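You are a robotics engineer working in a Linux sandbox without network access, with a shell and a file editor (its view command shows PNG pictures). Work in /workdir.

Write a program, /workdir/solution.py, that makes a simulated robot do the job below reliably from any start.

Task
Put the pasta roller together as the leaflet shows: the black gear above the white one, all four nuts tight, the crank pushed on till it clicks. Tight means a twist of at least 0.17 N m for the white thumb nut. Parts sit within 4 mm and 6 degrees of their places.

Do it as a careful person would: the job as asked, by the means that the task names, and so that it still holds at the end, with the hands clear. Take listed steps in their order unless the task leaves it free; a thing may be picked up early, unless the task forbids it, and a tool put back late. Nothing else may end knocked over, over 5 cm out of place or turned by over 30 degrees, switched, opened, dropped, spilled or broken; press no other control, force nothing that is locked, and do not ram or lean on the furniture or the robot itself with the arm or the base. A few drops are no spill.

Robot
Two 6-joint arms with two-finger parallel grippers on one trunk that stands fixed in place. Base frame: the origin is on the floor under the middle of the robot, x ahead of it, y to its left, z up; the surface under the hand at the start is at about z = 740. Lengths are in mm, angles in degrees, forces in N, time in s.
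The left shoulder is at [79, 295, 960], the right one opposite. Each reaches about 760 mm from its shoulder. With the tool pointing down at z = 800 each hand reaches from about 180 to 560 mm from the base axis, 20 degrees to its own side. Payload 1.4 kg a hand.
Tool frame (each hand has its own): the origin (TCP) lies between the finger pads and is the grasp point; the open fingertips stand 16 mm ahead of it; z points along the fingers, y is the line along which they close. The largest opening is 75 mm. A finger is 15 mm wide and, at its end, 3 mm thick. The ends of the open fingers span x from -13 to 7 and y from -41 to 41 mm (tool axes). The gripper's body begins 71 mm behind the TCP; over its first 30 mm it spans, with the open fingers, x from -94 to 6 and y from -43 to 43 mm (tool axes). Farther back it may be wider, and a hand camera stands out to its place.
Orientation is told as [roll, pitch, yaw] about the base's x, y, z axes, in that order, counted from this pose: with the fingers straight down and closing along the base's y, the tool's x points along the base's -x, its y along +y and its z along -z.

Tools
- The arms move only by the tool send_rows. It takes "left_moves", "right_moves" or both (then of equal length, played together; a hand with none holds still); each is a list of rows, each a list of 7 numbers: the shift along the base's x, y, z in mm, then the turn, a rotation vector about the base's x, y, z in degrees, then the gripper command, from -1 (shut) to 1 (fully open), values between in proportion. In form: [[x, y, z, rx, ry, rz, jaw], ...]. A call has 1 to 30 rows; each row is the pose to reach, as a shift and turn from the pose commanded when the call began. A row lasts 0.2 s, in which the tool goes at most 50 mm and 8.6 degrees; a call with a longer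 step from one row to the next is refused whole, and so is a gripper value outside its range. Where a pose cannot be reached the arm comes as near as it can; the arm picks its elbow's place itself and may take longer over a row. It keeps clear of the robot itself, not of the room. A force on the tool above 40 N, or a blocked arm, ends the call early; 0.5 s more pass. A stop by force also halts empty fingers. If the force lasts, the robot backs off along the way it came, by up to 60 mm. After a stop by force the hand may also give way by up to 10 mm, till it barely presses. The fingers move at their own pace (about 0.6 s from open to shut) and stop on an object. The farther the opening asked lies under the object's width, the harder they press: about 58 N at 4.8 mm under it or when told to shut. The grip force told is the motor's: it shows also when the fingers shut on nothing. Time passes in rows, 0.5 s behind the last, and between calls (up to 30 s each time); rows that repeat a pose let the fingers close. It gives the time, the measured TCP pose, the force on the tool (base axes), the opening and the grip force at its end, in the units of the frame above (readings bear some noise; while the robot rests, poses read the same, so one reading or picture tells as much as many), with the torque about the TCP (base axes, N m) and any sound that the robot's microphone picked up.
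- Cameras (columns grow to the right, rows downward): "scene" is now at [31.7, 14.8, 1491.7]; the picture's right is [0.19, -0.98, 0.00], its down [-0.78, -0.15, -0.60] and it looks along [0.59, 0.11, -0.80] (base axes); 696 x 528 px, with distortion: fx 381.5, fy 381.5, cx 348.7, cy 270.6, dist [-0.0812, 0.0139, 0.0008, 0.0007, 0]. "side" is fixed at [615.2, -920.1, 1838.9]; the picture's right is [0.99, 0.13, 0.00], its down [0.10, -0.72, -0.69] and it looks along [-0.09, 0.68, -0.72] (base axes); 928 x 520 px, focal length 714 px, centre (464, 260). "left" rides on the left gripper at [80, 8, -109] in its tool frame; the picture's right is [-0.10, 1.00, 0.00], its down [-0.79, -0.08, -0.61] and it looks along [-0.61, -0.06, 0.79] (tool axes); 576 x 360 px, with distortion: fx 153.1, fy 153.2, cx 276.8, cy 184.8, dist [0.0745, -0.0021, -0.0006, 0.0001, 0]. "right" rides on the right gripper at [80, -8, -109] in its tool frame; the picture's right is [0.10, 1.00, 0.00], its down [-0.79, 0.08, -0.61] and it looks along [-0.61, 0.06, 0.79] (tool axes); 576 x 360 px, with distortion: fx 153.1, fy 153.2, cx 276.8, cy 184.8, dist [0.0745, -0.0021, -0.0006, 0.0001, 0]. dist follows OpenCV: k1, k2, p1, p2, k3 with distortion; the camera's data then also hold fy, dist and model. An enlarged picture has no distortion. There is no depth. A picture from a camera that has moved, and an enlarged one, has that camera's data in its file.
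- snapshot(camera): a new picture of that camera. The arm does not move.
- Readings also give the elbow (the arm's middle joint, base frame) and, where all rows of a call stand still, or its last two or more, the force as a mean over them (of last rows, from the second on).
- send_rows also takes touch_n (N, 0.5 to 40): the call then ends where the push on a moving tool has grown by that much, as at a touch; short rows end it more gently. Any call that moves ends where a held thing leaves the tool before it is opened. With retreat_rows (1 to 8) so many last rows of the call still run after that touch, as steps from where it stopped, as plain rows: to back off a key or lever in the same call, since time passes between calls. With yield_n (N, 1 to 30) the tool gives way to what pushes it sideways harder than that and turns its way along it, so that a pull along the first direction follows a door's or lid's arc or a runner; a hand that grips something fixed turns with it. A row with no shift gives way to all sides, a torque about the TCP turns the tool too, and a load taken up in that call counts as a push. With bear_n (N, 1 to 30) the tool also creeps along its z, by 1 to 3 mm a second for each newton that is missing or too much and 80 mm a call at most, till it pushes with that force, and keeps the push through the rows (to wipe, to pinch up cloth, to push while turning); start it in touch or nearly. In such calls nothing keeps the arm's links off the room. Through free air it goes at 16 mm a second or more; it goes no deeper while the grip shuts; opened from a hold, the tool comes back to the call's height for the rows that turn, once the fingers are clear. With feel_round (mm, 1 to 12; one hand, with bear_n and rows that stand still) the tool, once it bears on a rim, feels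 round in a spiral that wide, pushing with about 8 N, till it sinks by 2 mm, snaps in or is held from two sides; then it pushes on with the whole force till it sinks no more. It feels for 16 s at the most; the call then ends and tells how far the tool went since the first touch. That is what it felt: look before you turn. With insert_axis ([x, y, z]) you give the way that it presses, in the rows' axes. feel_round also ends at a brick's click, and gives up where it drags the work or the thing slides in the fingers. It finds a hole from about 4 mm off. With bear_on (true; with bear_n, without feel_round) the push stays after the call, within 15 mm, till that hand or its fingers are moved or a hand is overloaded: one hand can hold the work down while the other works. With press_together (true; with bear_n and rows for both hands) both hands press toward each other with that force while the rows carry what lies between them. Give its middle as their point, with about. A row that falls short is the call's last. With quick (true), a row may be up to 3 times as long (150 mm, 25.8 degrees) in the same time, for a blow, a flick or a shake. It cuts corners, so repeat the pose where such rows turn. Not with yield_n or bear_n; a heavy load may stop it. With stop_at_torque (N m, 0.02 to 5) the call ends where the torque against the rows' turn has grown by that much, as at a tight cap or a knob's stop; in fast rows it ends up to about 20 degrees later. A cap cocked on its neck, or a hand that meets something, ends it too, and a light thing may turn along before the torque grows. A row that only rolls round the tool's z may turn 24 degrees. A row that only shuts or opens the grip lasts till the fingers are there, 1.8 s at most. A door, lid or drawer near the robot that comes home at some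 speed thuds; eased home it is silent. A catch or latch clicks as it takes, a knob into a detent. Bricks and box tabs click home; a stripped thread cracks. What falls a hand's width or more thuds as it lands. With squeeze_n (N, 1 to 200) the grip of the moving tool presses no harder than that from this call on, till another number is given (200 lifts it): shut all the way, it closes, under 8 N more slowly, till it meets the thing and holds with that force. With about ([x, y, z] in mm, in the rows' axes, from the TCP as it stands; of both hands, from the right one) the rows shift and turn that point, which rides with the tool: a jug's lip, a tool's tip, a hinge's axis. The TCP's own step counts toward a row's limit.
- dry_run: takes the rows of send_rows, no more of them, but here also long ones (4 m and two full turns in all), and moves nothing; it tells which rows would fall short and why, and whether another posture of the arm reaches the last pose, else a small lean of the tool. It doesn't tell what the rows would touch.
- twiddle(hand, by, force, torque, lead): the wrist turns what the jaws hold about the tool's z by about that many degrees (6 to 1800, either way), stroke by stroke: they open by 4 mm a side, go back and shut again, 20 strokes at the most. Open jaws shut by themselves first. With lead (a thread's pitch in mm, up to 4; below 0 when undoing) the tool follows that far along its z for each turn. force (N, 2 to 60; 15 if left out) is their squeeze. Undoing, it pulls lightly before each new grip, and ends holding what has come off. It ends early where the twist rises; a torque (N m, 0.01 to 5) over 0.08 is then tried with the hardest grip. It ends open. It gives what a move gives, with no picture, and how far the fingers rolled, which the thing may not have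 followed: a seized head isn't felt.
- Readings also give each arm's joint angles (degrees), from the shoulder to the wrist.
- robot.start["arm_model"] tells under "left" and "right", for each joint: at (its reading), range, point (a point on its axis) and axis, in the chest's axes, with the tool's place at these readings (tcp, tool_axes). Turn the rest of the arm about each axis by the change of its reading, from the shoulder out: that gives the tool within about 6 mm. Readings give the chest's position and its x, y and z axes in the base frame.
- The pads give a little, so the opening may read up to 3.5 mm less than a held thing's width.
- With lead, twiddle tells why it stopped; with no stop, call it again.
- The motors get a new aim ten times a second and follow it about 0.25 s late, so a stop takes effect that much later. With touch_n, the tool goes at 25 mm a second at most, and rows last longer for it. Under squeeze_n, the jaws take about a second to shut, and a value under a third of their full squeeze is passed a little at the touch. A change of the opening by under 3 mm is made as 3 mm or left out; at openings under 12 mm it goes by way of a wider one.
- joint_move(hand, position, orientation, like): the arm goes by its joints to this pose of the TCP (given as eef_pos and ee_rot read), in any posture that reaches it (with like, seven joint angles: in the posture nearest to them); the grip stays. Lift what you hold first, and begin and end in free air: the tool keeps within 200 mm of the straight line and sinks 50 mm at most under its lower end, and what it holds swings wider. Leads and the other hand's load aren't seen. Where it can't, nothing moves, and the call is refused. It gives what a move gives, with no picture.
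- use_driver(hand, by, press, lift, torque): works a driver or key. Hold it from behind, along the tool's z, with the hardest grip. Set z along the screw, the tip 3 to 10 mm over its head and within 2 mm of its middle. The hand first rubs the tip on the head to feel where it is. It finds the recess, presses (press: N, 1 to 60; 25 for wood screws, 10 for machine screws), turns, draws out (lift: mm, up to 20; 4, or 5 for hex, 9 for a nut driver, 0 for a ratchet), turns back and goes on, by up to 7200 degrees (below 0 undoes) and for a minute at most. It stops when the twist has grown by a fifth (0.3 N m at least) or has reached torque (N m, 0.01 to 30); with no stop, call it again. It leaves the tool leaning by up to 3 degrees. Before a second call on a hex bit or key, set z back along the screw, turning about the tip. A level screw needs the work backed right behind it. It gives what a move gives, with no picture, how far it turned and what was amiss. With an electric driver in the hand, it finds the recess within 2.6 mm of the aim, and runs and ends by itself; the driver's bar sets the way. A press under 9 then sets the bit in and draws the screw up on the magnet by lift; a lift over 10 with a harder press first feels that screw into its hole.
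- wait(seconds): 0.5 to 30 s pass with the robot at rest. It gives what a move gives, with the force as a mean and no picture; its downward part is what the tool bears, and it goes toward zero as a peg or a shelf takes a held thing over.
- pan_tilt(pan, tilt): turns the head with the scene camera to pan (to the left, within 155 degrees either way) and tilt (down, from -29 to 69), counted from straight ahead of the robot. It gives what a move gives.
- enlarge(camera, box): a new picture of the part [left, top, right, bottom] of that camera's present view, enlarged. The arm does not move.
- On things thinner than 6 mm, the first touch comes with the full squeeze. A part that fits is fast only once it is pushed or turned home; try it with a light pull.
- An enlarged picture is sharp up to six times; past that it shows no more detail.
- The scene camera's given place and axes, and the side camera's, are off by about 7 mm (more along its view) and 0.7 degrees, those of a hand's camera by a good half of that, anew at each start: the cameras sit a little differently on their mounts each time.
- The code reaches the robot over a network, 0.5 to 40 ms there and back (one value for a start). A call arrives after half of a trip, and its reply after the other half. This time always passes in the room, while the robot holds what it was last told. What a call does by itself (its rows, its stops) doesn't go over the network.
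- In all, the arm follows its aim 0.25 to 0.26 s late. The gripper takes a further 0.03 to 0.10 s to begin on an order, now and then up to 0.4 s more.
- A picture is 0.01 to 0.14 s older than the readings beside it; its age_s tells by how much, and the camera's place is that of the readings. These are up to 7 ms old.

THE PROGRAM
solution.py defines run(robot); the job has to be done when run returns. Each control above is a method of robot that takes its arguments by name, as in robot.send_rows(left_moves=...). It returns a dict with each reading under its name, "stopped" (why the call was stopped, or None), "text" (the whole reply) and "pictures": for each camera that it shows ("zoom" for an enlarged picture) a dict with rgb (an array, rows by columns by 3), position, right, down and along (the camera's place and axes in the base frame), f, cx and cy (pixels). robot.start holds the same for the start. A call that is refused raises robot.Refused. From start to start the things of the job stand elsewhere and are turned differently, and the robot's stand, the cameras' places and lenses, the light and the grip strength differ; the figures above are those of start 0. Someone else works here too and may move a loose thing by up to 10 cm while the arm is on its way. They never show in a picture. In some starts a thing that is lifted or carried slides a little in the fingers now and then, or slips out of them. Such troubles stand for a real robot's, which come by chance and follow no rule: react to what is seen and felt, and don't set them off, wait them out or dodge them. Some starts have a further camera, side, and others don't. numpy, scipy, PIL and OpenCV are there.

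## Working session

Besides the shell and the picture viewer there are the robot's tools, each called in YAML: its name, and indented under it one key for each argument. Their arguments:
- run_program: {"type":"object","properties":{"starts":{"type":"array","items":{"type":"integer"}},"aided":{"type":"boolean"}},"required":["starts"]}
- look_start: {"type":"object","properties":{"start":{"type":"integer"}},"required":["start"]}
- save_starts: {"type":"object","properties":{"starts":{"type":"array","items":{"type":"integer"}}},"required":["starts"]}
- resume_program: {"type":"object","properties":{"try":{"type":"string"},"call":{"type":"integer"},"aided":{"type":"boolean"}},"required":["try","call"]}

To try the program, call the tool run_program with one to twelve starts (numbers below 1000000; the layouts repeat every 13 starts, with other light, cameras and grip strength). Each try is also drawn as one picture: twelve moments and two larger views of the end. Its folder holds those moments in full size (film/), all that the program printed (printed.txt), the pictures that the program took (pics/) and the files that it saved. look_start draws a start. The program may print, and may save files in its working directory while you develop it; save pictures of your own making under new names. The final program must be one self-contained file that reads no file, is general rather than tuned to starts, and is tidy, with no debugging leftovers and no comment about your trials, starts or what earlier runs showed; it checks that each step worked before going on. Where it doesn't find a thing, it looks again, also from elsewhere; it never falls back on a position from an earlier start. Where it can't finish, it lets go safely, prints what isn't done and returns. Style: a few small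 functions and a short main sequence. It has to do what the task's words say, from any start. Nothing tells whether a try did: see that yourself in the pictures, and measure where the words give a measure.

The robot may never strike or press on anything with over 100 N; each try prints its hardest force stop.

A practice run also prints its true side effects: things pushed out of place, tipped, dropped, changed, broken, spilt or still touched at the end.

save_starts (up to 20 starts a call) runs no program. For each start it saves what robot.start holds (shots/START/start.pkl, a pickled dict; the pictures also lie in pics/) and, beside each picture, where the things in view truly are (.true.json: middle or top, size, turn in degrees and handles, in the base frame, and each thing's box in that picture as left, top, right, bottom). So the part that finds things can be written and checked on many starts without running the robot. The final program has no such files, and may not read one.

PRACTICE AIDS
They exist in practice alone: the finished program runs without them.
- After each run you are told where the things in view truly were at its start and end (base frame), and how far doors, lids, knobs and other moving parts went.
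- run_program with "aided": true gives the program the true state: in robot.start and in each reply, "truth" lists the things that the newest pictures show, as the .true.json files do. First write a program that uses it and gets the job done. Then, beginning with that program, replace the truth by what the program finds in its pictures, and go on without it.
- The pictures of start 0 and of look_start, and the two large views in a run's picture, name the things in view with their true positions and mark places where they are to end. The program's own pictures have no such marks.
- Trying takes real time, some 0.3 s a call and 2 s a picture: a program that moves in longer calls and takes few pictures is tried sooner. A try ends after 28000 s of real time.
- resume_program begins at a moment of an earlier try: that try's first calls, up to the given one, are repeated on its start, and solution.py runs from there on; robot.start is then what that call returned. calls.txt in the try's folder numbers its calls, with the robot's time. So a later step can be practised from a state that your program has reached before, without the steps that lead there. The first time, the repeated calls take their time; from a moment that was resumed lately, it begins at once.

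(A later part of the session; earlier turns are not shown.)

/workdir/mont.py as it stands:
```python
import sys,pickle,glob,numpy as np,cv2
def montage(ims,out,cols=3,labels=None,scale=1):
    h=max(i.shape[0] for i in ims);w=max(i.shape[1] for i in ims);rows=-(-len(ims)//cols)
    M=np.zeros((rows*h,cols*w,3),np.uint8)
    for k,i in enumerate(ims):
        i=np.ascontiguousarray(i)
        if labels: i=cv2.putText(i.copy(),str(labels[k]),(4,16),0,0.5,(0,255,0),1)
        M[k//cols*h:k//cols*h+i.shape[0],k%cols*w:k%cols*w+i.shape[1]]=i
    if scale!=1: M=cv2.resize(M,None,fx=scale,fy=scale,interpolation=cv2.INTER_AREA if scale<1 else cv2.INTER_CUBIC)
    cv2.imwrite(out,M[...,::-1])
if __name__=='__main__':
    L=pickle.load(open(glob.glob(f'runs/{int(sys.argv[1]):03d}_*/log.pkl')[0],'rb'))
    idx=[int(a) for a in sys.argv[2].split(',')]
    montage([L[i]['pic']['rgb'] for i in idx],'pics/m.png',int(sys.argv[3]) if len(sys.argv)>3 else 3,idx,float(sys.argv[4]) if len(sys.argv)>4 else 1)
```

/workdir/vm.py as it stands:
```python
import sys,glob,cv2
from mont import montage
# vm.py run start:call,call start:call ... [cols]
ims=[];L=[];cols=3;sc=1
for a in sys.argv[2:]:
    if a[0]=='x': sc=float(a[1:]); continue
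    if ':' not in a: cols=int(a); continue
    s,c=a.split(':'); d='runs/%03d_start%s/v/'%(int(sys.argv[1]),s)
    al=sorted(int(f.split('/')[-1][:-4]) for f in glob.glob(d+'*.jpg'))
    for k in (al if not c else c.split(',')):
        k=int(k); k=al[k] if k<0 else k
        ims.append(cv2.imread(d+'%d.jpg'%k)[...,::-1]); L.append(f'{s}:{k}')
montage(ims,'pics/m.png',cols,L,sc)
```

```bash
cd /workdir && ./lg 14 3 33 151 'TEXT joint_move|fit|grip' | awk '/ w 1[5-7]/' | cut -c1-170; echo; ./lg 14 3 194 201 'TEXT joint_move' | cut -c1-170; python vm.py 14 3:154,177,189,198,201 4:181 3
```

```text
40 60s go r 9 [481 12 810] err [7.8 6.9 -0.2] dq [0.36 -0.24 1.1 -4.08 -0.62 2.44] w 16.1 F [20 0 0]
53 84s go l 16 [426 157 814] err [21.4 -0.9 -1.2] dq [-0.31 -0.19 1.02 -6.48 2.51 -2.44] w 16.1 F [22 3 3]
65 104s go r 15 [383 13 811] err [13.4 7.4 0.4] dq [0.13 0.08 0.23 -4.12 -1.65 2.01] w 16.1 F [20 -1 1]
77 125s go l 16 [327 165 817] err [33 -3.9 -3] dq [-0.53 -0.36 0.18 -8.09 3.21 -3.83] w 16.4 F [20 -2 0]
89 143s go l 11 [321 7 818] err [13.7 -5.6 0.6] dq [0.2 -0.79 0.61 -3.6 1.5 0.16] w 16.1 F [20 1 1]
100 158s go l 8 [314 163 819] err [20 -1.2 -2.1] dq [-0.27 -0.49 0.38 -5.12 1.93 -4.5] w 15.8 F [18 -0 2]
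111 174s go l 6 [315 163 816] err [13.8 -0.7 -1.9] dq [-0.32 -0.58 0.65 -4.18 1.19 -4.82] w 16.1 F [18 -0 3]
123 192s go r 6 [314 6 817] err [1.5 5.5 1.3] dq [0.46 -0.54 0.41 -1.6 -0.11 0.42] w 16.1 F [18 -2 -1]
135 211s go l 6 [310 163 817] err [6.8 0.9 -1.5] dq [0.02 -0.79 1.08 -2.89 0.53 -3.14] w 16.1 F [18 5 2]
146 226s go l 4 [312 163 816] err [4.4 1.5 -1] dq [-0.1 -0.62 0.84 -2.04 0.5 -3.38] w 15.8 F [19 4 4]

194 309s go r 4 [279 -457 813] err [-1.6 0.3 -0.9] dq [-0.24 0.49 -0.26 0.48 0.1 -0.06] w 52.1 F [1 0 -2]
194 309s CK 3
194 309s STEP 3
194 309s plan feed table [584 444 785] 'left' 50 [-25. 0. 66] [0.41 0  -0.91] 'q' [10. 68. 36. 69. 22. 74] 'to' [410. 81. 754] [-26. 32. 102. 36. -23. -62]
195 312s go r 8 [221 -445 1012] err [1.7 -0.2 0.1] dq [0.24 0.69 -0.59 0.36 0.1 0.09] w 52.1 F [0 1 -2]
196 314s go l 10 [579 399 860] err [3.4 -2.3 -2.6] dq [-0.24 1.85 -3.07 1.14 -0.19 0.15] w 74.1 F [-1 1 0]
198 316s fit left feed table f332 score 0.07/0.56 [0.59 0.07 1.03 0.07 0.32 0.5] [-0.19 -0.07 0 0 0 1.57]
198 316s SETBACK the feed table does not show where it was
198 316s CK 4
198 316s STEP 4
198 316s plan feed table [584 444 785] 'left' 50 [-25. 0. 66] [0.41 0  -0.91] 'q' [10. 68. 37. 68. 22. 74] 'to' [290. 84. 754] [-36. 12. 131. 22. -21. -52]
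199 318s go l 9 [579 399 860] err [-1.7 0.6 -4] dq [-0.01 0.42 0.1 0.11 0.33 0.02] w 74.1 F [2 -2 0]
201 319s fit left feed table f330 score 0.05/0.54 [0.33 0.24 1.65 0.01 0.33 0.33] [0.64 -1.26 -0 -0 0 -1.04]
201 319s SETBACK the feed table does not show where it was
201 319s CK 5
201 319s STEP 5
201 319s plan block [443 -268 765] None
201 319s plan block [443 -268 765] 'right' 23 [0. 0. 22] [0. 0. -1] 'q' [5. 44. 94. 39. -1. 0] 'to' [310. -320. 740] [5. 20. 138. 18. -1. 61]
201 319s plan block [310 -320 757] 'right' 23 [0  -4.88 32.96] [0  0.41 -0.91] 'q' [15. 34. 122. 37. -17. 48] 'to' [352. 162. 786] [71. 57. 64. 47. -23. 115][ WARN:0@0.009] global loadsave.cpp:275 findDecoder imread_('runs/014_start3/v/154.jpg'): can't open/read file: check file path/integrity
Traceback (most recent call last):
  File "/workdir/vm.py", line 12, in <module>
    ims.append(cv2.imread(d+'%d.jpg'%k)[...,::-1]); L.append(f'{s}:{k}')
               ~~~~~~~~~~~~~~~~~~~~~~~~^^^^^^^^^^
TypeError: 'NoneType' object is not subscriptable
```

View /workdir/pics/m.png

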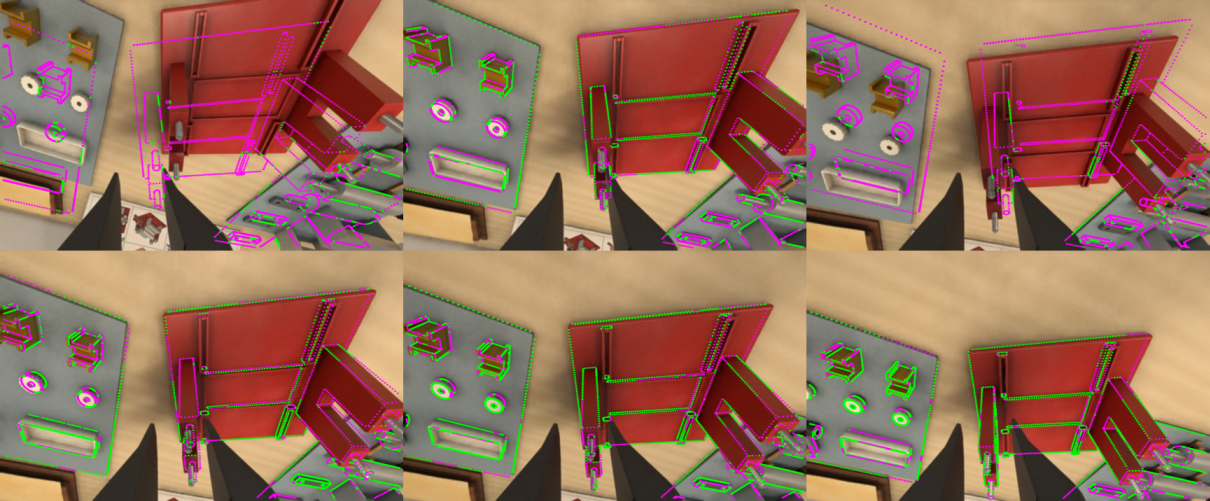

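```bash
cd /workdir && sed -i 's/k=al\[k\] if k<0 else k/k=al[k] if k<0 else min(al,key=lambda x:abs(x-k))/' vm.py && python vm.py 14 3:154,177,189,198,201 4:181 3
```

```text
(no output)
```

View /workdir/pics/m.png

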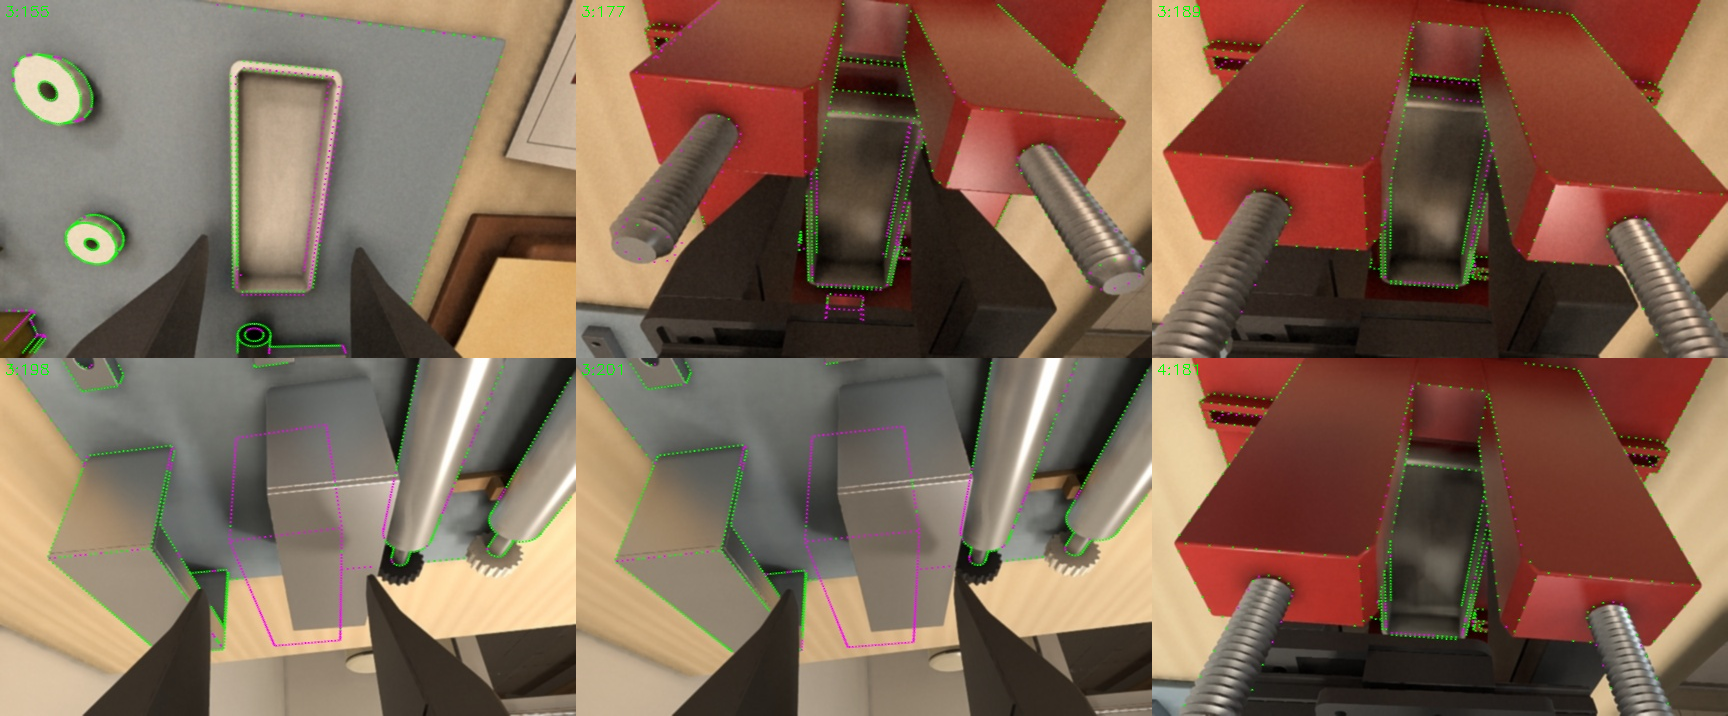

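```bash
cd /workdir && sed -i 's/| cut -c1-200/| sed -E "s\/ dq \\[[^]]*\\]\/${DQ:-}\/" | cut -c1-${W:-170}/' lg && cat lg && ./lg 14 3 216 330 'TEXT joint_move|stops so far: 1$|fit' 
```

```text
#!/bin/bash
# lg run start from to [grep -v pattern]
f=runs/$(printf %03d $1)_start$2/log.txt
awk -v a=$3 -v b=$4 '$1+0>=a && $1+0<=b' $f | sed -e 's/array//g' -e 's/ sd \[[^]]*\]//' -e 's/ cpu [0-9.]*//' -e 's/  */ /g' -e 's/\[ /[/g' -e 's/\. / /g' -e 's/\.\]/]/g' -e 's/[(),]//g' -e 's/ \]/]/g' | grep -v -E "${5:-zzzz}" | sed -E "s/ dq \[[^]]*\]/${DQ:-}/" | cut -c1-${W:-170}
216 343s go r 9 [318 -302 809] err [-1.2 -1 -1] w 41.9 F [-3 -2 2]
219 346s go r 8 [309 -316 773] err [0.9 0.6 0.3] w 41.9 F [-0 0 1]
220 347s grip r 0 22.9 55.0
221 353s go r 25 [348 162 901] err [-1.9 -1.6 -3] w 22.9 F [2 9 -2]
223 354s GAP [0.38 -5.06 8.99] [-2.3 0.09 0.71]
224 357s go r 11 [348 162 887] err [-0.3 0.4 -6.3] w 22.9 F [0 -1 0]
224 357s GAP [-0.12 -0.2 -8.21] [0.13 -0.32 -0.06]
225 359s go r 8 [348 162 820] err [-1.2 1.3 1] w 22.9 F [-2 3 9]
225 359s GAP [-1.04 -1.11 -67.93] [0.1 -0.33 0.13]
227 361s grip r 29.9 29.8 0.1
228 362s go r 4 [333 164 850] err [1.3 0.4 3.1] w 29.8 F [1 0 -1]
230 363s SITS [0.03 0.03 2.2] [-0.67 0.52 -0.31]
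230 363s CK 6
230 363s STEP 6
230 363s plan block [443 -202 765] 'right' 23 [0. 0. 30] [0. 0. -1] 'q' [14. 44. 90. 42. -1. -9] 'to' [349. 2. 786] [44. 43. 82. 51. -0. -40]
231 369s go r 24 [443 -202 820] err [-0.2 0.5 0.6] w 41.9 F [1 0 1]
234 372s go r 9 [443 -202 778] err [-1.8 -1 -1] w 41.9 F [-0 1 1]
235 374s grip r 0 22.9 54.9
236 378s go r 17 [346 1 895] err [-0.7 -0.3 -4.2] w 22.9 F [-0 0 0]
238 379s GAP [0.4 -3.01 7.03] [-0.13 -0.53 0.55]
239 381s go r 9 [349 3 880] err [-0.3 -0.2 -4.2] w 22.9 F [0 -0 0]
239 381s GAP [0.53 -0.5 -6.15] [-0.34 -0.45 -0]
240 383s go r 8 [349 3 813] err [-0.6 0.1 1.2] w 22.9 F [2 4 9]
240 383s GAP [0.54 -0.71 -67.7] [-0.23 -0.54 -0.22]
241 385s go r 8 [349 3 813] err [-1.3 -0.9 0.5] w 22.9 F [-6 -5 8]
241 385s GAP [1.1 -1.32 -68.53] [-0.11 -0.25 -0.02]
243 386s GAP [0.58 0.09 -67.74] [-0.27 -0.19 -0.16]
244 389s go r 8 [348 3 814] err [-0.2 -0.7 0.4] w 22.9 F [-4 -3 11]
244 389s GAP [0.96 -0.07 -68.65] [0.35 -0.36 -0.14]
246 390s GAP [0.68 -0.01 -67.81] [0.28 -0.18 -0.05]
248 392s grip r 29.9 29.8 0.1
249 393s go r 4 [348 3 852] err [-0.4 -1.7 -0.4] w 29.8 F [-0 0 -2]
251 394s SITS [0.36 -0.07 3.67] [0.5 0.07 -0.28]
251 394s CK 7
251 394s STEP 7
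251 394s plan white roller [433 405 770] 'left' 32 [-15.07 0  0.64] [0.1  0  -0.99] 'q' [14. 39. 103. 40. -6. -108] 'to' [352. 83. 813] [-38. 30. 105. 41. -6. -51]
252 398s go r 15 [222 -444 1011] err [-1.6 -1 0.5] w 29.8 F [3 -2 2]
253 402s go l 15 [434 420 820] err [-0 -0.2 -0.3] w 52.1 F [0 1 1]
256 405s go l 8 [435 415 771] err [-1.2 -0.2 -1.2] w 52.1 F [-1 1 1]
257 406s grip l 0 31.3 54.6
258 410s go l 19 [352 97 848] err [-2.9 -1.4 -7.9] w 31.3 F [1 -1 -1]
260 411s GAP [2.9 -4.7 4.26] [-0.57 -0.59 -0.34]
261 414s go l 9 [353 99 834] err [-3.6 1.7 -3.8] w 31.3 F [-1 -1 0]
261 414s GAP [-1.61 -3.68 -5.84] [-1.09 0.28 -0.03]
262 415s go l 5 [353 99 814] err [-1.2 1.1 -1] w 31.3 F [0 -1 8]
262 415s GAP [-1.03 -1.23 -23.09] [-0.9 0.39 -0.1]
264 417s grip l 38.3 38.4 0.0
265 419s go l 5 [353 104 854] err [0.3 0.8 0.1] w 38.4 F [-0 -1 -3]
267 420s SITS [-1.43 -0.64 -1.77] [-0.7 0.22 -0.75]
267 420s CK 8
267 420s STEP 8
267 420s plan block [444 -136 765] None
267 420s plan block [444 -136 765] 'right' 23 [0. 0. 22] [0. 0. -1] 'q' [22. 50. 82. 44. -1. -17] 'to' [310. -210. 740] [30. 22. 135. 19. -1. 66]
267 420s plan block [310 -210 757] 'left' 23 [0  -4.88 32.96] [0  0.41 -0.91] 'q' [-62. 69. 44. 45. -13. -24] 'to' [354. 164. 820] [-27. 8. 127. 23. 9. 26]
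268 425s go l 18 [215 460 1009] err [0.1 -0.2 -2] w 38.4 F [1 2 2]
269 428s go r 11 [444 -136 815] err [-2.6 -0.5 -2.3] w 41.9 F [-6 -4 1]
272 431s go r 8 [444 -136 770] err [-0.6 -0.3 -0.2] w 41.9 F [0 1 2]
273 432s grip r 0 22.6 55.1
274 437s go r 19 [311 -212 779] err [-2.6 -1.3 -1.1] w 22.6 F [-0 0 1]
277 439s go r 4 [310 -211 766] err [-2.2 -1.6 -1.5] w 22.6 F [-0 -0 0]
278 440s go r 4 [310 -211 759] err [-3.4 -2.4 2.9] w 22.6 F [-1 -0 8]
280 442s grip r 29.6 29.8 0.0
281 444s go r 5 [307 -213 802] err [-1.2 -2.1 -0.9] w 29.8 F [-0 0 -1]
281 444s plan block [306 -213 757] 'left' 23 [0  -4.88 32.96] [0  0.41 -0.91] 'q' [-63. 69. 44. 45. -12. -23] 'to' [354. 164. 820] [-28. 8. 127. 23. 9. 26]
282 448s go r 17 [222 -444 1011] err [-0.1 1.5 0.4] w 29.8 F [0 -0 -2]
283 453s go l 18 [306 -192 810] err [-4.1 1.9 -6.8] w 41.5 F [-1 4 2]
286 456s go l 9 [307 -207 773] err [0.4 1.7 -2.1] w 41.5 F [-3 7 0]
287 458s go l 8 [307 -208 775] err [-0.9 1.4 -4.4] w 41.5 F [-3 7 0]
288 460s go l 8 [308 -208 777] err [-0.4 0.1 -2.5] w 41.5 F [-3 6 0]
289 461s grip l 0 22.9 55.1
290 467s go l 22 [352 164 903] err [-3 2.4 -3.7] w 22.9 F [0 -0 2]
292 468s GAP [-3.39 -4.26 8.2] [0.21 0.66 0.13]
293 470s go l 9 [353 164 887] err [-1 -0.3 -3] w 22.9 F [1 -1 0]
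293 470s GAP [0.37 -1.37 -4.92] [-0.71 -0.13 0.06]
294 472s go l 6 [353 164 855] err [-1.7 -0.1 -1.2] w 22.9 F [0 -2 6]
294 472s GAP [0.24 -1.96 -36] [-0.59 -0.05 -0.19]
296 474s grip l 29.9 29.8 0.1
297 475s go l 4 [339 164 882] err [0.9 0.1 0.2] w 29.8 F [2 -0 -2]
299 476s SITS [0.03 -0.79 -1.03] [0.08 0.02 -0.09]
299 476s CK 9
299 476s STEP 9
299 476s plan block [444 -70 765] 'right' 23 [0. 0. 30] [0. 0. -1] 'q' [30. 55. 69. 52. -1. -24] 'to' [351. 4. 820] [44. 42. 77. 58. -0. -39]
300 479s go l 12 [214 460 1008] err [-2 0.2 1.6] w 29.8 F [0 -1 -1]
301 482s go r 12 [444 -70 818] err [-2.7 -0.7 -2] w 41.9 F [-4 -2 0]
304 486s go r 8 [444 -70 778] err [-0.7 -1.4 -0.9] w 41.9 F [-1 0 1]
305 486s grip r 0 22.9 55.3
306 489s TEXT send_rows stopped in row 5 right hand: the held thing left the tool; the commanded pose is now the measured one
307 489s SETBACK stopped in row 5 right hand: the held thing left the tool; the commanded pose is now the measured one
308 491s go r 4 [448 -72 925] err [-0.6 1.5 -3.1] w 0.0 F [-6 -4 -2]
309 495s go r 16 [279 -455 792] err [0.2 -0.7 0.6] w 0.0 F [0 1 2]
311 496s grip r 7.0 5.9 0.0
312 498s go r 5 [281 -457 828] err [-1.3 1.2 -0.9] w 5.9 F [0 1 -3]
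312 498s CK 10
312 498s STEP 10
312 498s plan black roller [502 389 770] 'left' 32 [15. 0. 0] [-0. 0. -1] 'q' [5. 49. 85. 46. -0. -99] 'to' [353. 84. 847] [-43. 34. 91. 55. -2. -46]
313 500s go r 8 [222 -444 1011] err [-1.3 2.1 -2] w 5.9 F [2 -0 -2]
314 504s go l 15 [500 378 820] err [-2.2 0.3 -1.4] w 52.7 F [-5 0 1]
317 507s go l 9 [501 376 770] err [-3.9 -0.9 -2] w 52.7 F [-1 -1 1]
318 509s go l 8 [504 377 771] err [-3.3 -0.4 -4.4] w 52.7 F [-0 0 1]
319 511s go l 8 [504 377 774] err [-4 -0.2 -2.7] w 52.7 F [1 -0 2]
320 512s grip l 0 31.3 54.7
321 517s go l 19 [352 69 882] err [-5.6 -3.3 -10.8] w 31.3 F [0 -0 -2]
323 518s GAP [2.8 -4.48 -1.64] [-1.5 -2.66 -0.45]
324 521s go l 12 [351 69 870] err [-5 -0.4 -12] w 31.3 F [1 -0 -3]
324 521s GAP [0.52 -5.04 -13.88] [-0.86 0.36 -0.01]
325 522s go l 4 [351 69 850] err [-4.2 -0.5 -1.5] w 31.0 F [-3 1 6]
325 522s GAP [0.59 -4.18 -23.39] [-0.47 0.38 -0.08]
327 525s grip l 38.0 38.1 0.0
328 527s go l 4 [345 66 884] err [-0.8 3.2 -2.3] w 38.1 F [-0 0 -0]
330 528s SITS [1.78 -3.87 -1.94] [-0.24 2.73 -0.07]
330 528s CK 11
330 528s STEP 11
330 528s plan bridge [570 310 753] None
330 528s plan bridge [570 310 753] 'left' 18 [0  0  17.7] [0. 0. -1] 'q' [-4. 66. 53. 61. -0. -91] 'to' [320. 300. 740] [-8. 26. 131. 23. -1. -50]
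330 528s plan bridge [320 300 745] None
330 528s plan bridge [570 310 753] 'left' 18 [0  0  17.7] [0. 0. -1] 'q' [-4. 66. 53. 61. -0. -91] 'to' [320. 300. 740] [-10. 23. 137. 21. -1. -79]
330 528s plan bridge [320 300 745] None
330 528s plan bridge [570 310 753] 'left' 18 [0  0  17.7] [0. 0. -1] 'q' [-4. 66. 53. 61. -0. -91] 'to' [320. 300. 740] [4. 29. 127. 25. -1. 27]
330 528s plan bridge [320 300 745] None
330 528s plan bridge [570 310 753] 'left' 18 [0  0  17.7] [0. 0. -1] 'q' [-4. 66. 53. 61. -0. -91] 'to' [320. 300. 740] [-5. 28. 127. 25. -1. -24]
330 528s plan bridge [320 300 745] None
330 528s plan bridge [570 310 753] 'left' 18 [0  0  17.7] [0. 0. -1] 'q' [-4. 66. 53. 61. -0. -91] 'to' [320. 300. 740] [8. 26. 131. 23. -1. 54]
330 528s plan bridge [320 300 745] None
330 528s plan bridge [570 310 753] 'left' 18 [0  0  17.7] [0. 0. -1] 'q' [-4. 66. 53. 61. -0. -91] 'to' [320. 300. 740] [-0. 29. 126. 25. -1. 2]
330 528s plan bridge [320 300 745] None
330 528s plan bridge [570 310 753] 'left' 18 [0  0  17.7] [0. 0. -1] 'q' [-4. 66. 53. 61. -0. -91] 'to' [320. 300. 740] [-9. 20. 142. 18. -1. -109]
330 528s plan bridge [320 300 745] None
330 528s plan bridge [570 310 753] 'left' 18 [0  13  17.7] [0. 0. -1] 'q' [-5. 66. 53. 61. -0. -89] 'to' [320. 300. 740] [13. 24. 135. 21. -1. 79]
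330 528s plan bridge [320 300 745] None
330 528s plan bridge [570 310 753] 'left' 18 [0  13  17.7] [0. 0. -1] 'q' [-5. 66. 53. 61. -0. -89] 'to' [320. 300. 740] [12. 19. 143. 18. -0. 109]
330 528s plan bridge [320 300 745] None
330 528s plan bridge [570 310 753] 'left' 18 [1.48 1.47 20.02] [-0.1  -0.1  -0.99] 'q' [5. 60. 62. 50. 4. 80] 'to' [320. 300. 740] [0. 26. 130. 23. -9. -29]
330 528s plan bridge [320 300 745] None
330 528s plan bridge [570 310 753] 'left' 18 [1.48 -11.53 20.02] [-0.1  -0.1  -0.99] 'q' [6. 61. 61. 51. 4. 79] 'to' [320. 300. 740] [3. 26. 129. 19. -7. -2]
330 528s plan bridge [320 300 745] None
330 528s plan bridge [570 310 753] 'left' 18 [1.48 -11.53 20.02] [-0.1  -0.1  -0.99] 'q' [6. 61. 61. 51. 4. 79] 'to' [320. 300. 740] [7. 24. 133. 15. -4. 24]
330 528s plan bridge [320 300 745] None
330 528s plan bridge [570 310 753] None
330 528s plan bridge [570 310 753] 'left' 18 [0  0  17.7] [0. 0. -1] 'q' [-4. 66. 53. 61. -0. -91] 'to' [320. 400. 740] [29. 28. 128. 24. -0. 62]
330 528s plan bridge [320 400 745] None
330 528s plan bridge [570 310 753] 'left' 18 [0  0  17.7] [0. 0. -1] 'q' [-4. 66. 53. 61. -0. -91] 'to' [320. 400. 740] [14. 29. 125. 26. -0. -43]
330 528s plan bridge [320 400 745] None
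330 528s plan bridge [570 310 753] 'left' 18 [0  0  17.7] [0. 0. -1] 'q' [-4. 66. 53. 61. -0. -91] 'to' [320. 400. 740] [12. 23. 136. 21. -0. -101]
330 528s plan bridge [320 400 745] None
330 528s plan bridge [570 310 753] 'left' 18 [0  0  17.7] [0. 0. -1] 'q' [-4. 66. 53. 61. -0. -91] 'to' [320. 400. 740] [12. 26. 131. 23. -0. -71]
330 528s plan bridge [320 400 745] None
330 528s plan bridge [570 310 753] 'left' 18 [0  0  17.7] [0. 0. -1] 'q' [-4. 66. 53. 61. -0. -91] 'to' [320. 400. 740] [18. 31. 122. 27. -0. -17]
330 528s plan bridge [320 400 745] None
330 528s plan bridge [570 310 753] 'left' 18 [0  0  17.7] [0. 0. -1] 'q' [-4. 66. 53. 61. -0. -91] 'to' [320. 400. 740] [26. 30. 123. 27. -0. 35]
330 528s plan bridge [320 400 745] None
330 528s plan bridge [570 310 753] 'left' 18 [0  0  17.7] [0. 0. -1] 'q' [-4. 66. 53. 61. -0. -91] 'to' [320. 400. 740] [22. 32. 121. 28. -0. 9]
330 528s plan bridge [320 400 745] None
330 528s plan bridge [570 310 753] 'left' 18 [0  0  17.7] [0. 0. -1] 'q' [-4. 66. 53. 61. -0. -91] 'to' [320. 400. 740] [31. 25. 133. 22. -0. 91]
330 528s plan bridge [320 400 745] None
330 528s plan bridge [570 310 753] 'left' 18 [0  1.3  18.34] [0  -0.1  -0.99] 'q' [4. 69. 46. 64. 5. 81] 'to' [320. 400. 740] [24. 26. 129. 20. 3. 37]
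330 528s plan bridge [320 400 745] None
330 528s plan bridge [570 310 753] 'left' 18 [0  14.25 17.93] [0  -0.1  -0.99] 'q' [-7. 66. 53. 61. 5. -87] 'to' [320. 400. 740] [36. 20. 144. 13. -5. 115]
330 528s plan bridge [320 400 745] None
330 528s plan bridge [570 310 753] 'left' 18 [1.48 -11.53 20.02] [-0.1  -0.1  -0.99] 'q' [6. 61. 61. 51. 4. 79] 'to' [320. 400. 740] [22. 30. 123. 24. -8. -20]
330 528s plan bridge [320 400 745] None
330 528s plan bridge [570 310 753] 'left' 18 [1.48 -11.53 20.02] [-0.1  -0.1  -0.99] 'q' [6. 61. 61. 51. 4. 79] 'to' [320. 400. 740] [25. 28. 125. 20. -6. 6]
330 528s plan bridge [320 400 745] None
330 528s plan bridge [570 310 753] None
330 528s plan bridge [570 310 753] 'left' 18 [0  0  17.7] [0. 0. -1] 'q' [-4. 66. 53. 61. -0. -91] 'to' [310. 500. 740] [45. 35. 113. 31. 0. 47]
330 528s plan bridge [310 500 745] None
330 528s plan bridge [570 310 753] 'left' 18 [0  0  17.7] [0. 0. -1] 'q' [-4. 66. 53. 61. -0. -91] 'to' [310. 500. 740] [47. 32. 119. 28. 0. 74]
330 528s plan bridge [310 500 745] None
330 528s plan bridge [570 310 753] 'left' 18 [0  0  17.7] [0. 0. -1] 'q' [-4. 66. 53. 61. -0. -91] 'to' [310. 500. 740] [32. 33. 117. 29. 0. -60]
330 528s plan bridge [310 500 745] None
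330 528s plan bridge [570 310 753] 'left' 18 [0  0  17.7] [0. 0. -1] 'q' [-4. 66. 53. 61. -0. -91] 'to' [310. 500. 740] [34. 36. 112. 32. 0. -33]
330 528s plan bridge [310 500 745] None
330 528s plan bridge [570 310 753] 'left' 18 [0  0  17.7] [0. 0. -1] 'q' [-4. 66. 53. 61. -0. -91] 'to' [310. 500. 740] [47. 29. 125. 25. 0. 104]
330 528s plan bridge [310 500 745] None
330 528s plan bridge [570 310 753] 'left' 18 [0  0  17.7] [0. 0. -1] 'q' [-4. 66. 53. 61. -0. -91] 'to' [310. 500. 740] [41. 37. 110. 33. 0. 20]
330 528s plan bridge [310 500 745] None
330 528s plan bridge [570 310 753] 'left' 18 [0  0  17.7] [0. 0. -1] 'q' [-4. 66. 53. 61. -0. -91] 'to' [310. 500. 740] [38. 37. 110. 33. 0. -6]
330 528s plan bridge [310 500 745] None
330 528s plan bridge [570 310 753] 'left' 18 [0  0  17.7] [0. 0. -1] 'q' [-4. 66. 53. 61. -0. -91] 'to' [310. 500. 740] [31. 30. 124. 26. 0. -90]
330 528s plan bridge [310 500 745] None
330 528s plan bridge [570 310 753] 'left' 18 [0  1.3  18.34] [0  -0.1  -0.99] 'q' [4. 69. 46. 64. 5. 81] 'to' [310. 500. 740] [40. 33. 117. 25. 2. 21]
330 528s plan bridge [310 500 745] None
330 528s plan bridge [570 310 753] 'left' 18 [0  1.3  18.34] [0  -0.1  -0.99] 'q' [4. 69. 46. 64. 5. 81] 'to' [310. 500. 740] [36. 32. 118. 25. -3. -35]
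330 528s plan bridge [310 500 745] None
330 528s plan bridge [570 310 753] 'left' 18 [0  1.3  18.34] [0  -0.1  -0.99] 'q' [4. 69. 46. 64. 5. 81] 'to' [310. 500. 740] [42. 32. 118. 25. 5. 49]
330 528s plan bridge [310 500 745] None
330 528s plan bridge [570 310 753] 'left' 18 [1.48 -11.53 20.02] [-0.1  -0.1  -0.99] 'q' [6. 61. 61. 51. 4. 79] 'to' [310. 500. 740] [41. 35. 112. 28. -7. -10]
330 528s plan bridge [310 500 745] None
330 528s plan bridge [570 310 753] None
330 528s plan bridge [570 310 753] 'left' 18 [0  -13  17.7] [0. 0. -1] 'q' [-2. 66. 53. 62. -0. -92] 'to' [290. -100. 740] [-62. 62. 61. 57. -2. -27]
330 528s plan bridge [290 -100 745] None
330 528s plan bridge [570 310 753] 'left' 18 [0  -13  17.7] [0. 0. -1] 'q' [-2. 66. 53. 62. -0. -92] 'to' [290. -100. 740] [-64. 55. 74. 50. -2. -85]
330 528s plan bridge [290 -100 745] None
330 528s plan bridge [570 310 753] 'left' 18 [0  -13  17.7] [0. 0. -1] 'q' [-2. 66. 53. 62. -0. -92] 'to' [290. -100. 740] [-60. 64. 58. 58. -2. 2]
330 528s plan bridge [290 -100 745] None
330 528s plan bridge [570 310 753] 'left' 18 [0  13  17.7] [0. 0. -1] 'q' [-5. 66. 53. 61. -0. -89] 'to' [290. -100. 740] [-66. 63. 59. 58. -2. -53]
330 528s plan bridge [290 -100 745] None
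330 528s plan bridge [570 310 753] 'left' 18 [0  0  17.7] [0. 0. -1] 'q' [-4. 66. 53. 61. -0. -91] 'to' [290. -100. 740] [-65. 51. 83. 46. -2. -114]
330 528s plan bridge [290 -100 745] None
330 528s plan bridge [570 310 753] 'left' 18 [0  1.3  18.34] [0  -0.1  -0.99] 'q' [4. 69. 46. 64. 5. 81] 'to' [290. -100. 740] [-60. 60. 65. 49. -2. 2]
330 528s plan bridge [290 -100 745] None
330 528s plan bridge [570 310 753] 'left' 18 [0  14.3  18.34] [0  -0.1  -0.99] 'q' [3. 68. 48. 64. 5. 83] 'to' [290. -100. 740] [-62. 55. 75. 50. -8. -87]
330 528s plan bridge [290 -100 745] None
330 528s plan bridge [570 310 753] 'left' 18 [0  19.3  18.34] [0  -0.1  -0.99] 'q' [2. 68. 48. 64. 5. 83] 'to' [290. -100. 740] [-61. 55. 74. 46. -5. -28]
330 528s plan bridge [290 -100 745] None
330 528s plan bridge [570 310 753] 'left' 18 [0  14.25 17.93] [0  -0.1  -0.99] 'q' [-7. 66. 53. 61. 5. -87] 'to' [290. -100. 740] [-53. 69. 48. 66. -7. 54]
330 528s plan bridge [290 -100 745] None
330 528s plan bridge [570 310 753] None
330 528s plan bridge [570 310 753] 'left' 18 [1.44 1.43 19.61] [-0.1  -0.1  -0.99] 'q' [-6. 59. 68. 48. 6. -89] 'to' [310. -210. 740] [-69. 71. 44. 57. 2. -110]
330 528s plan bridge [310 -210 745] None
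330 528s plan bridge [570 310 753] 'left' 18 [0  18.86 19.16] [0  -0.41 -0.91] 'q' [-4. 66. 51. 62. 23. 89] 'to' [310. -210. 740] [-64. 64. 57. 34. -0. 6]
330 528s plan bridge [310 -210 745] None
330 528s plan bridge [570 310 753] 'left' 18 [0  18.86 19.16] [0  -0.41 -0.91] 'q' [-4. 66. 51. 62. 23. 89] 'to' [310. -210. 740] [-62. 66. 53. 39. -13. -24]
330 528s plan bridge [310 -210 745] None
330 528s plan bridge [570 310 753] 'left' 18 [0  21.85 17.84] [0  -0.31 -0.95] 'q' [-12. 70. 50. 63. 17. -82] 'to' [310. -210. 740] [-53. 69. 52. 51. -19. 116]
330 528s plan bridge [310 -210 745] None
330 528s plan bridge [570 310 753] 'left' 18 [0  -22.25 19.08] [0  0.31 -0.95] 'q' [5. 69. 44. 70. -18. -100] 'to' [310. -210. 740] [-64. 71. 42. 49. -1. 6]
330 528s plan bridge [310 -210 745] None
330 528s plan bridge [570 310 753] 'left' 18 [0  -22.25 19.08] [0  0.31 -0.95] 'q' [5. 69. 44. 70. -18. -100] 'to' [310. -210. 740] [-63. 73. 38. 52. -10. -25]
330 528s plan bridge [310 -210 745] None
330 528s plan bridge [570 310 753] None
330 528s plan bridge [570 310 753] None
```

```bash
cd /workdir && ./lg 14 3 376 394 'TEXT joint_move|stops so far: 1$|plan' | awk '!/fit right frame/'; echo; ./lg 14 4 236 258 'TEXT joint_move|stops so far: 1$|plan|fit left frame|File|^ ' ; echo; ./lg 14 5 80 229 'TEXT joint_move|stops so far: 1$|plan|fit|grip' | grep -E "GAP|SITS|MOM|SETB" | cut -c1-100 | head -60
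```

```text
376 660s go r 17 [371 -63 842] err [-0.7 0.7 -2.5] w 6.2 F [1 -0 1]
378 661s fit right crank f445 score 0.85/0.85 [-0.06 0.53 -0.63 0.71 0.72 0.39]
378 661s GAP [6.75 0.58 11.9] [-0.4 1.03 0.68]
379 664s go r 11 [370 -48 845] err [-1 -1.6 -3.5] w 6.2 F [-3 -3 -0]
379 664s GAP [3.29 -0.97 -0.22] [-0.17 -0.35 -0.34]
380 666s go r 6 [371 -49 846] err [-1.6 2.8 0.2] w 6.2 F [0 -4 -4]
380 666s GAP [-1.91 -1.26 -3.67] [-0.06 0.2 -0.34]
381 668s go r 7 [371 -30 845] err [-1.6 -14.8 1.6] w 6.2 F [-2 -9 1]
381 668s GAP [-1.15 -1.43 -4.89] [-0.8 -2.58 -0.83]
383 668s fit right crank f452 score 0.86/0.86 [0.07 -0.07 -0.05 0 -0.1 0.14]
383 668s GAP [-0.8 -1.42 -2.85] [-0.89 -2.83 -0.82]
384 671s go r 7 [371 -29 845] err [-1.4 -15.2 1.8] w 6.2 F [-0 -12 1]
384 671s GAP [-1.12 -1.27 -4.56] [-0.89 -3.07 -1.1]
386 672s fit right crank f452 score 0.86/0.86 [0.09 -0.04 -0.1 -0.02 -0.21 0.22]
386 672s GAP [-0.95 -2 -2.8] [-1.14 -3.24 -1.11]
387 674s go r 7 [371 -27 845] err [-1.6 -15.6 1.8] w 6.2 F [5 -13 1]
387 674s GAP [-1.14 -1.6 -4.04] [-1.14 -3.12 -1.1]
389 675s fit right crank f452 score 0.85/0.85 [0.04 -0 -0.12 -0.01 -0.21 0.14]
389 675s GAP [-0.98 -2.3 -2.8] [-1.28 -3.36 -1.15]
390 677s go r 7 [372 -26 845] err [-2.2 -15.5 2.7] w 6.2 F [7 -13 -1]
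390 677s GAP [-1.93 -2.25 -4.12] [-1.28 -3.17 -0.99]
392 678s fit right crank f452 score 0.87/0.87 [0.1 -0.12 -0.06 -0.05 -0.31 0.15]
392 678s GAP [-1.61 -2.68 -2.63] [-1.57 -3.46 -1.12]
393 681s TEXT send_rows stops so far: 1 | stopped in row 8 right hand: the arm was blocked; the commanded pose is now the measured one
394 681s SETBACK stopped in row 8 right hand: the arm was blocked; the commanded pose is now the measured one

236 358s fit left nut f597 score 0.61/0.61 [-0.01 0.3 2.65 -0.11 0.01 -0.01] [0.21 0.42 0 0 0 -0.13]
237 360s go l 7 [285 -103 762] err [-1 1.5 -3.6] w 42.1 F [-0 0 0]
238 362s go l 8 [286 -104 764] err [-0.6 2.9 -4.2] w 42.1 F [-2 2 1]
239 363s grip l 0 22.6 51.5
240 368s go l 17 [376 164 909] err [-0.5 0.6 -1.2] w 22.6 F [0 1 2]
241 371s go l 15 [377 163 908] err [-0.7 0.3 0.3] w 22.6 F [5 -1 1]
241 371s GAP [-0.28 -0.66 12.57] [0.17 -0.09 -0.05]
243 372s fit left nut f538 score 0.56/0.56 [0.53 0.44 -0.08 0.35 -1.68 -0]
243 372s GAP [0.59 -1.49 13.14] [-1.57 0.69 -0.18]
244 375s go l 12 [377 164 894] err [-0.8 0.6 3.8] w 22.6 F [2 -1 6]
244 375s GAP [-0.62 -0.85 1.74] [-0.12 -0.14 0.27]
245 376s go l 5 [378 163 895] err [-1.5 1.7 2.3] w 22.6 F [-2 2 5]
245 376s GAP [-0.9 -0.41 1.28] [-0.33 0.19 0.22]
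246 378s go l 6 [377 162 895] err [-1.2 -0.3 -4.2] w 22.6 F [2 1 6]
246 378s GAP [1.63 -0.8 -5.22] [-0.8 0.24 0.31]
247 380s go l 6 [377 164 891] err [-0.5 -0.3 -0.6] w 23.0 F [5 -2 5]
247 380s GAP [0.22 -0.52 -5.62] [-0.19 0.22 0.37]
249 381s fit left nut f570 score 0.61/0.61 [-0.36 0.03 -0.15 1.01 0.26 -0.04]
249 381s GAP [1.23 -0.05 -5.68] [-0.36 -0.85 0.21]
250 412s TEXT twiddle fingers rolled: 185.0 | strokes: 5 | stopped: the arm has no room for the strokes
251 412s TW the arm has no room for the strokes [-29.66 18 106.94 55.6 -1.14 -96.88] 22.6 [-0.12 0.0 0.1] [-1.3 -0.65 18.28] ['stopped' 'text' 'time_s' 'chest position' '
253 414s fit left nut f407 score 0.54/0.54 [0.01 -0.06 0.02 -0.29 0.07 -0]
253 414s SITS [0.7 -0.06 4.09] [0.03 -0.52 0.21]
254 444s TEXT twiddle fingers rolled: 3.0 | strokes: 3 | stopped: the arm has no room for the strokes
255 445s TW the arm has no room for the strokes [-30.35 15.49 112.13 54.28 0.51 -119.78] 26.9 [-0.01 0.16 -0.16] [4 3.48 11.26] ['stopped' 'text' 'time_s' 'chest position
257 446s fit left nut f398 score 0.61/0.61 [-0.02 -0.12 0.1 -0.22 0.03 -0]
257 446s SITS [-0.22 -0.16 5.81] [0.45 -0.32 0.21]
258 474s TEXT twiddle fingers rolled: 2.0 | strokes: 5 | stopped: the arm has no room for the strokes
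258 474s REFUSED joint_move it found no way there; nothing moved
258 474s Traceback most recent call last:

84 144s GAP [0.99 0.42 11.34] [0.11 -0.24 0.09]
86 145s GAP [-4.98 -2.82 12.89] [-2 -2.85 -0.18]
87 148s GAP [0.31 -0.97 1.21] [-0.01 0.2 0.15]
88 149s GAP [0.45 -0.79 -5.71] [-0.97 -0.15 -0.59]
89 151s GAP [0.7 -1.15 -5.76] [-0.4 -0.12 0.48]
91 152s GAP [1.03 -0.59 -5.82] [-0.43 -1.94 0.74]
93 157s MOM [0.15 -0.2 0.08] [-0.2 -0.27 1.04 0.29 0.17 -0.66]
97 162s SITS [1.27 0.01 6.55] [0.08 -1.76 0.75]
99 166s MOM [0.09 -0.06 0.08] [0.11 0.07 0.77 0.28 0.88 -0.79]
103 175s MOM [0.09 -0.11 0.09] [-0.09 -0.32 0.98 0.07 0.64 -0.61]
107 180s SITS [1.13 0.28 5.49] [0.3 -1.63 0.75]
109 185s MOM [0.16 -0.13 0.1] [-0.01 -0.1 1.02 -0.05 0.92 -0.59]
113 193s MOM [0.07 -0.13 0.06] [0.06 -0.45 1.07 -0.05 0.14 -1.13]
117 198s SITS [1.03 0.31 4.13] [0.19 -1.64 0.75]
119 202s MOM [0.08 -0.13 0.1] [-0.05 -0.23 1.12 -0.25 0.53 -0.63]
123 211s MOM [0.07 -0.06 0.07] [-0.1 -0.1 0.73 0.25 0.43 -0.52]
127 216s SITS [1.51 0.38 3.73] [0.64 -1.15 0.76]
129 221s MOM [0.17 -0.15 0.03] [0.11 -0 0.83 0.06 0.33 -0.77]
133 230s MOM [0.05 -0.02 0.05] [-0.1 -0.27 0.75 0.21 0.13 -0.5]
137 234s SITS [1.63 0.36 2.96] [0.58 -0.95 0.76]
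139 239s MOM [0.15 -0.16 0.05] [-0.08 -0.27 0.96 -0.08 0.68 -0.76]
143 244s SITS [1.57 0.45 2.35] [0.9 -0.65 0.77]
145 249s MOM [0.02 -0.15 0.21] [-0.28 -0.35 1 0.06 0.03 -1.63]
149 254s SITS [1.39 0.39 1.59] [0.92 -0.6 0.77]
151 259s MOM [0.15 -0.09 0.17] [-0.3 -0.53 0.83 0.22 -0.22 -1.37]
155 263s SITS [1.23 0.31 1.34] [0.97 -0.56 0.77]
157 268s MOM [0.1 -0.09 0.17] [-0.32 -0.2 0.49 0.58 -0.26 -1.17]
161 273s SITS [1.09 0.3 1.22] [1.01 -0.48 0.77]
163 278s MOM [0.16 -0.1 0.16] [-0.28 -0.29 0.65 0.37 -0.29 -1.14]
167 283s SITS [1.1 0.37 1.27] [1.06 -0.26 0.77]
169 288s MOM [0.14 -0.1 0.13] [-0.45 -0.48 0.75 0.34 -0.19 -1.11]
173 292s SITS [1.11 0.31 1.29] [1.05 -0.15 0.77]
175 298s MOM [0.09 -0.13 0.14] [-0.53 -0.55 1.07 -0.02 0.02 -1.08]
179 302s SITS [1.09 0.35 1.34] [0.99 -0.04 0.77]
181 307s MOM [0.14 -0.12 0.14] [-0.41 -0.75 1.05 0.05 -0.13 -1.24]
185 312s SITS [1.16 0.33 1.45] [1 0.1 0.77]
187 317s MOM [0.08 -0.11 0.15] [-0.4 -0.52 0.78 0.34 -0.19 -0.86]
191 322s SITS [0.96 0.37 1.2] [1 0.16 0.77]
193 327s MOM [0.16 -0.08 0.14] [-0.15 -0.5 0.77 0.32 -0.37 -1.28]
197 332s SITS [0.89 0.37 1.13] [1.06 0.15 0.77]
199 337s MOM [0.07 -0.07 0.13] [-0.48 -0.21 0.56 0.57 -0.07 -0.93]
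203 341s SITS [1.02 0.3 1.28] [1.08 0.2 0.77]
205 346s MOM [0.11 -0.08 0.16] [-0.38 -0.34 0.65 0.4 -0.17 -0.88]
209 351s SITS [0.97 0.29 1.2] [1.14 0.22 0.77]
211 356s MOM [0.1 -0.08 0.13] [-0.64 -0.67 0.94 0.09 -1.8 -1.08]
215 361s SITS [0.99 0.41 1.3] [1.16 0.12 0.77]
217 366s MOM [0.05 -0.13 0.17] [-0.34 -0.36 0.75 0.4 -0.36 -0.89]
221 370s SITS [1.06 0.32 1.33] [1.06 0.15 0.77]
223 375s MOM [0.07 -0.05 0.16] [-0.33 -0.4 0.86 0.3 -0.21 -1.22]
227 380s SITS [1.04 0.34 1.29] [1.09 0.05 0.76]
```

```bash
cd /workdir
python vm.py 14 5:86,91,227 3:251,378,383 2 x1.4
```

```text
(no output)
```

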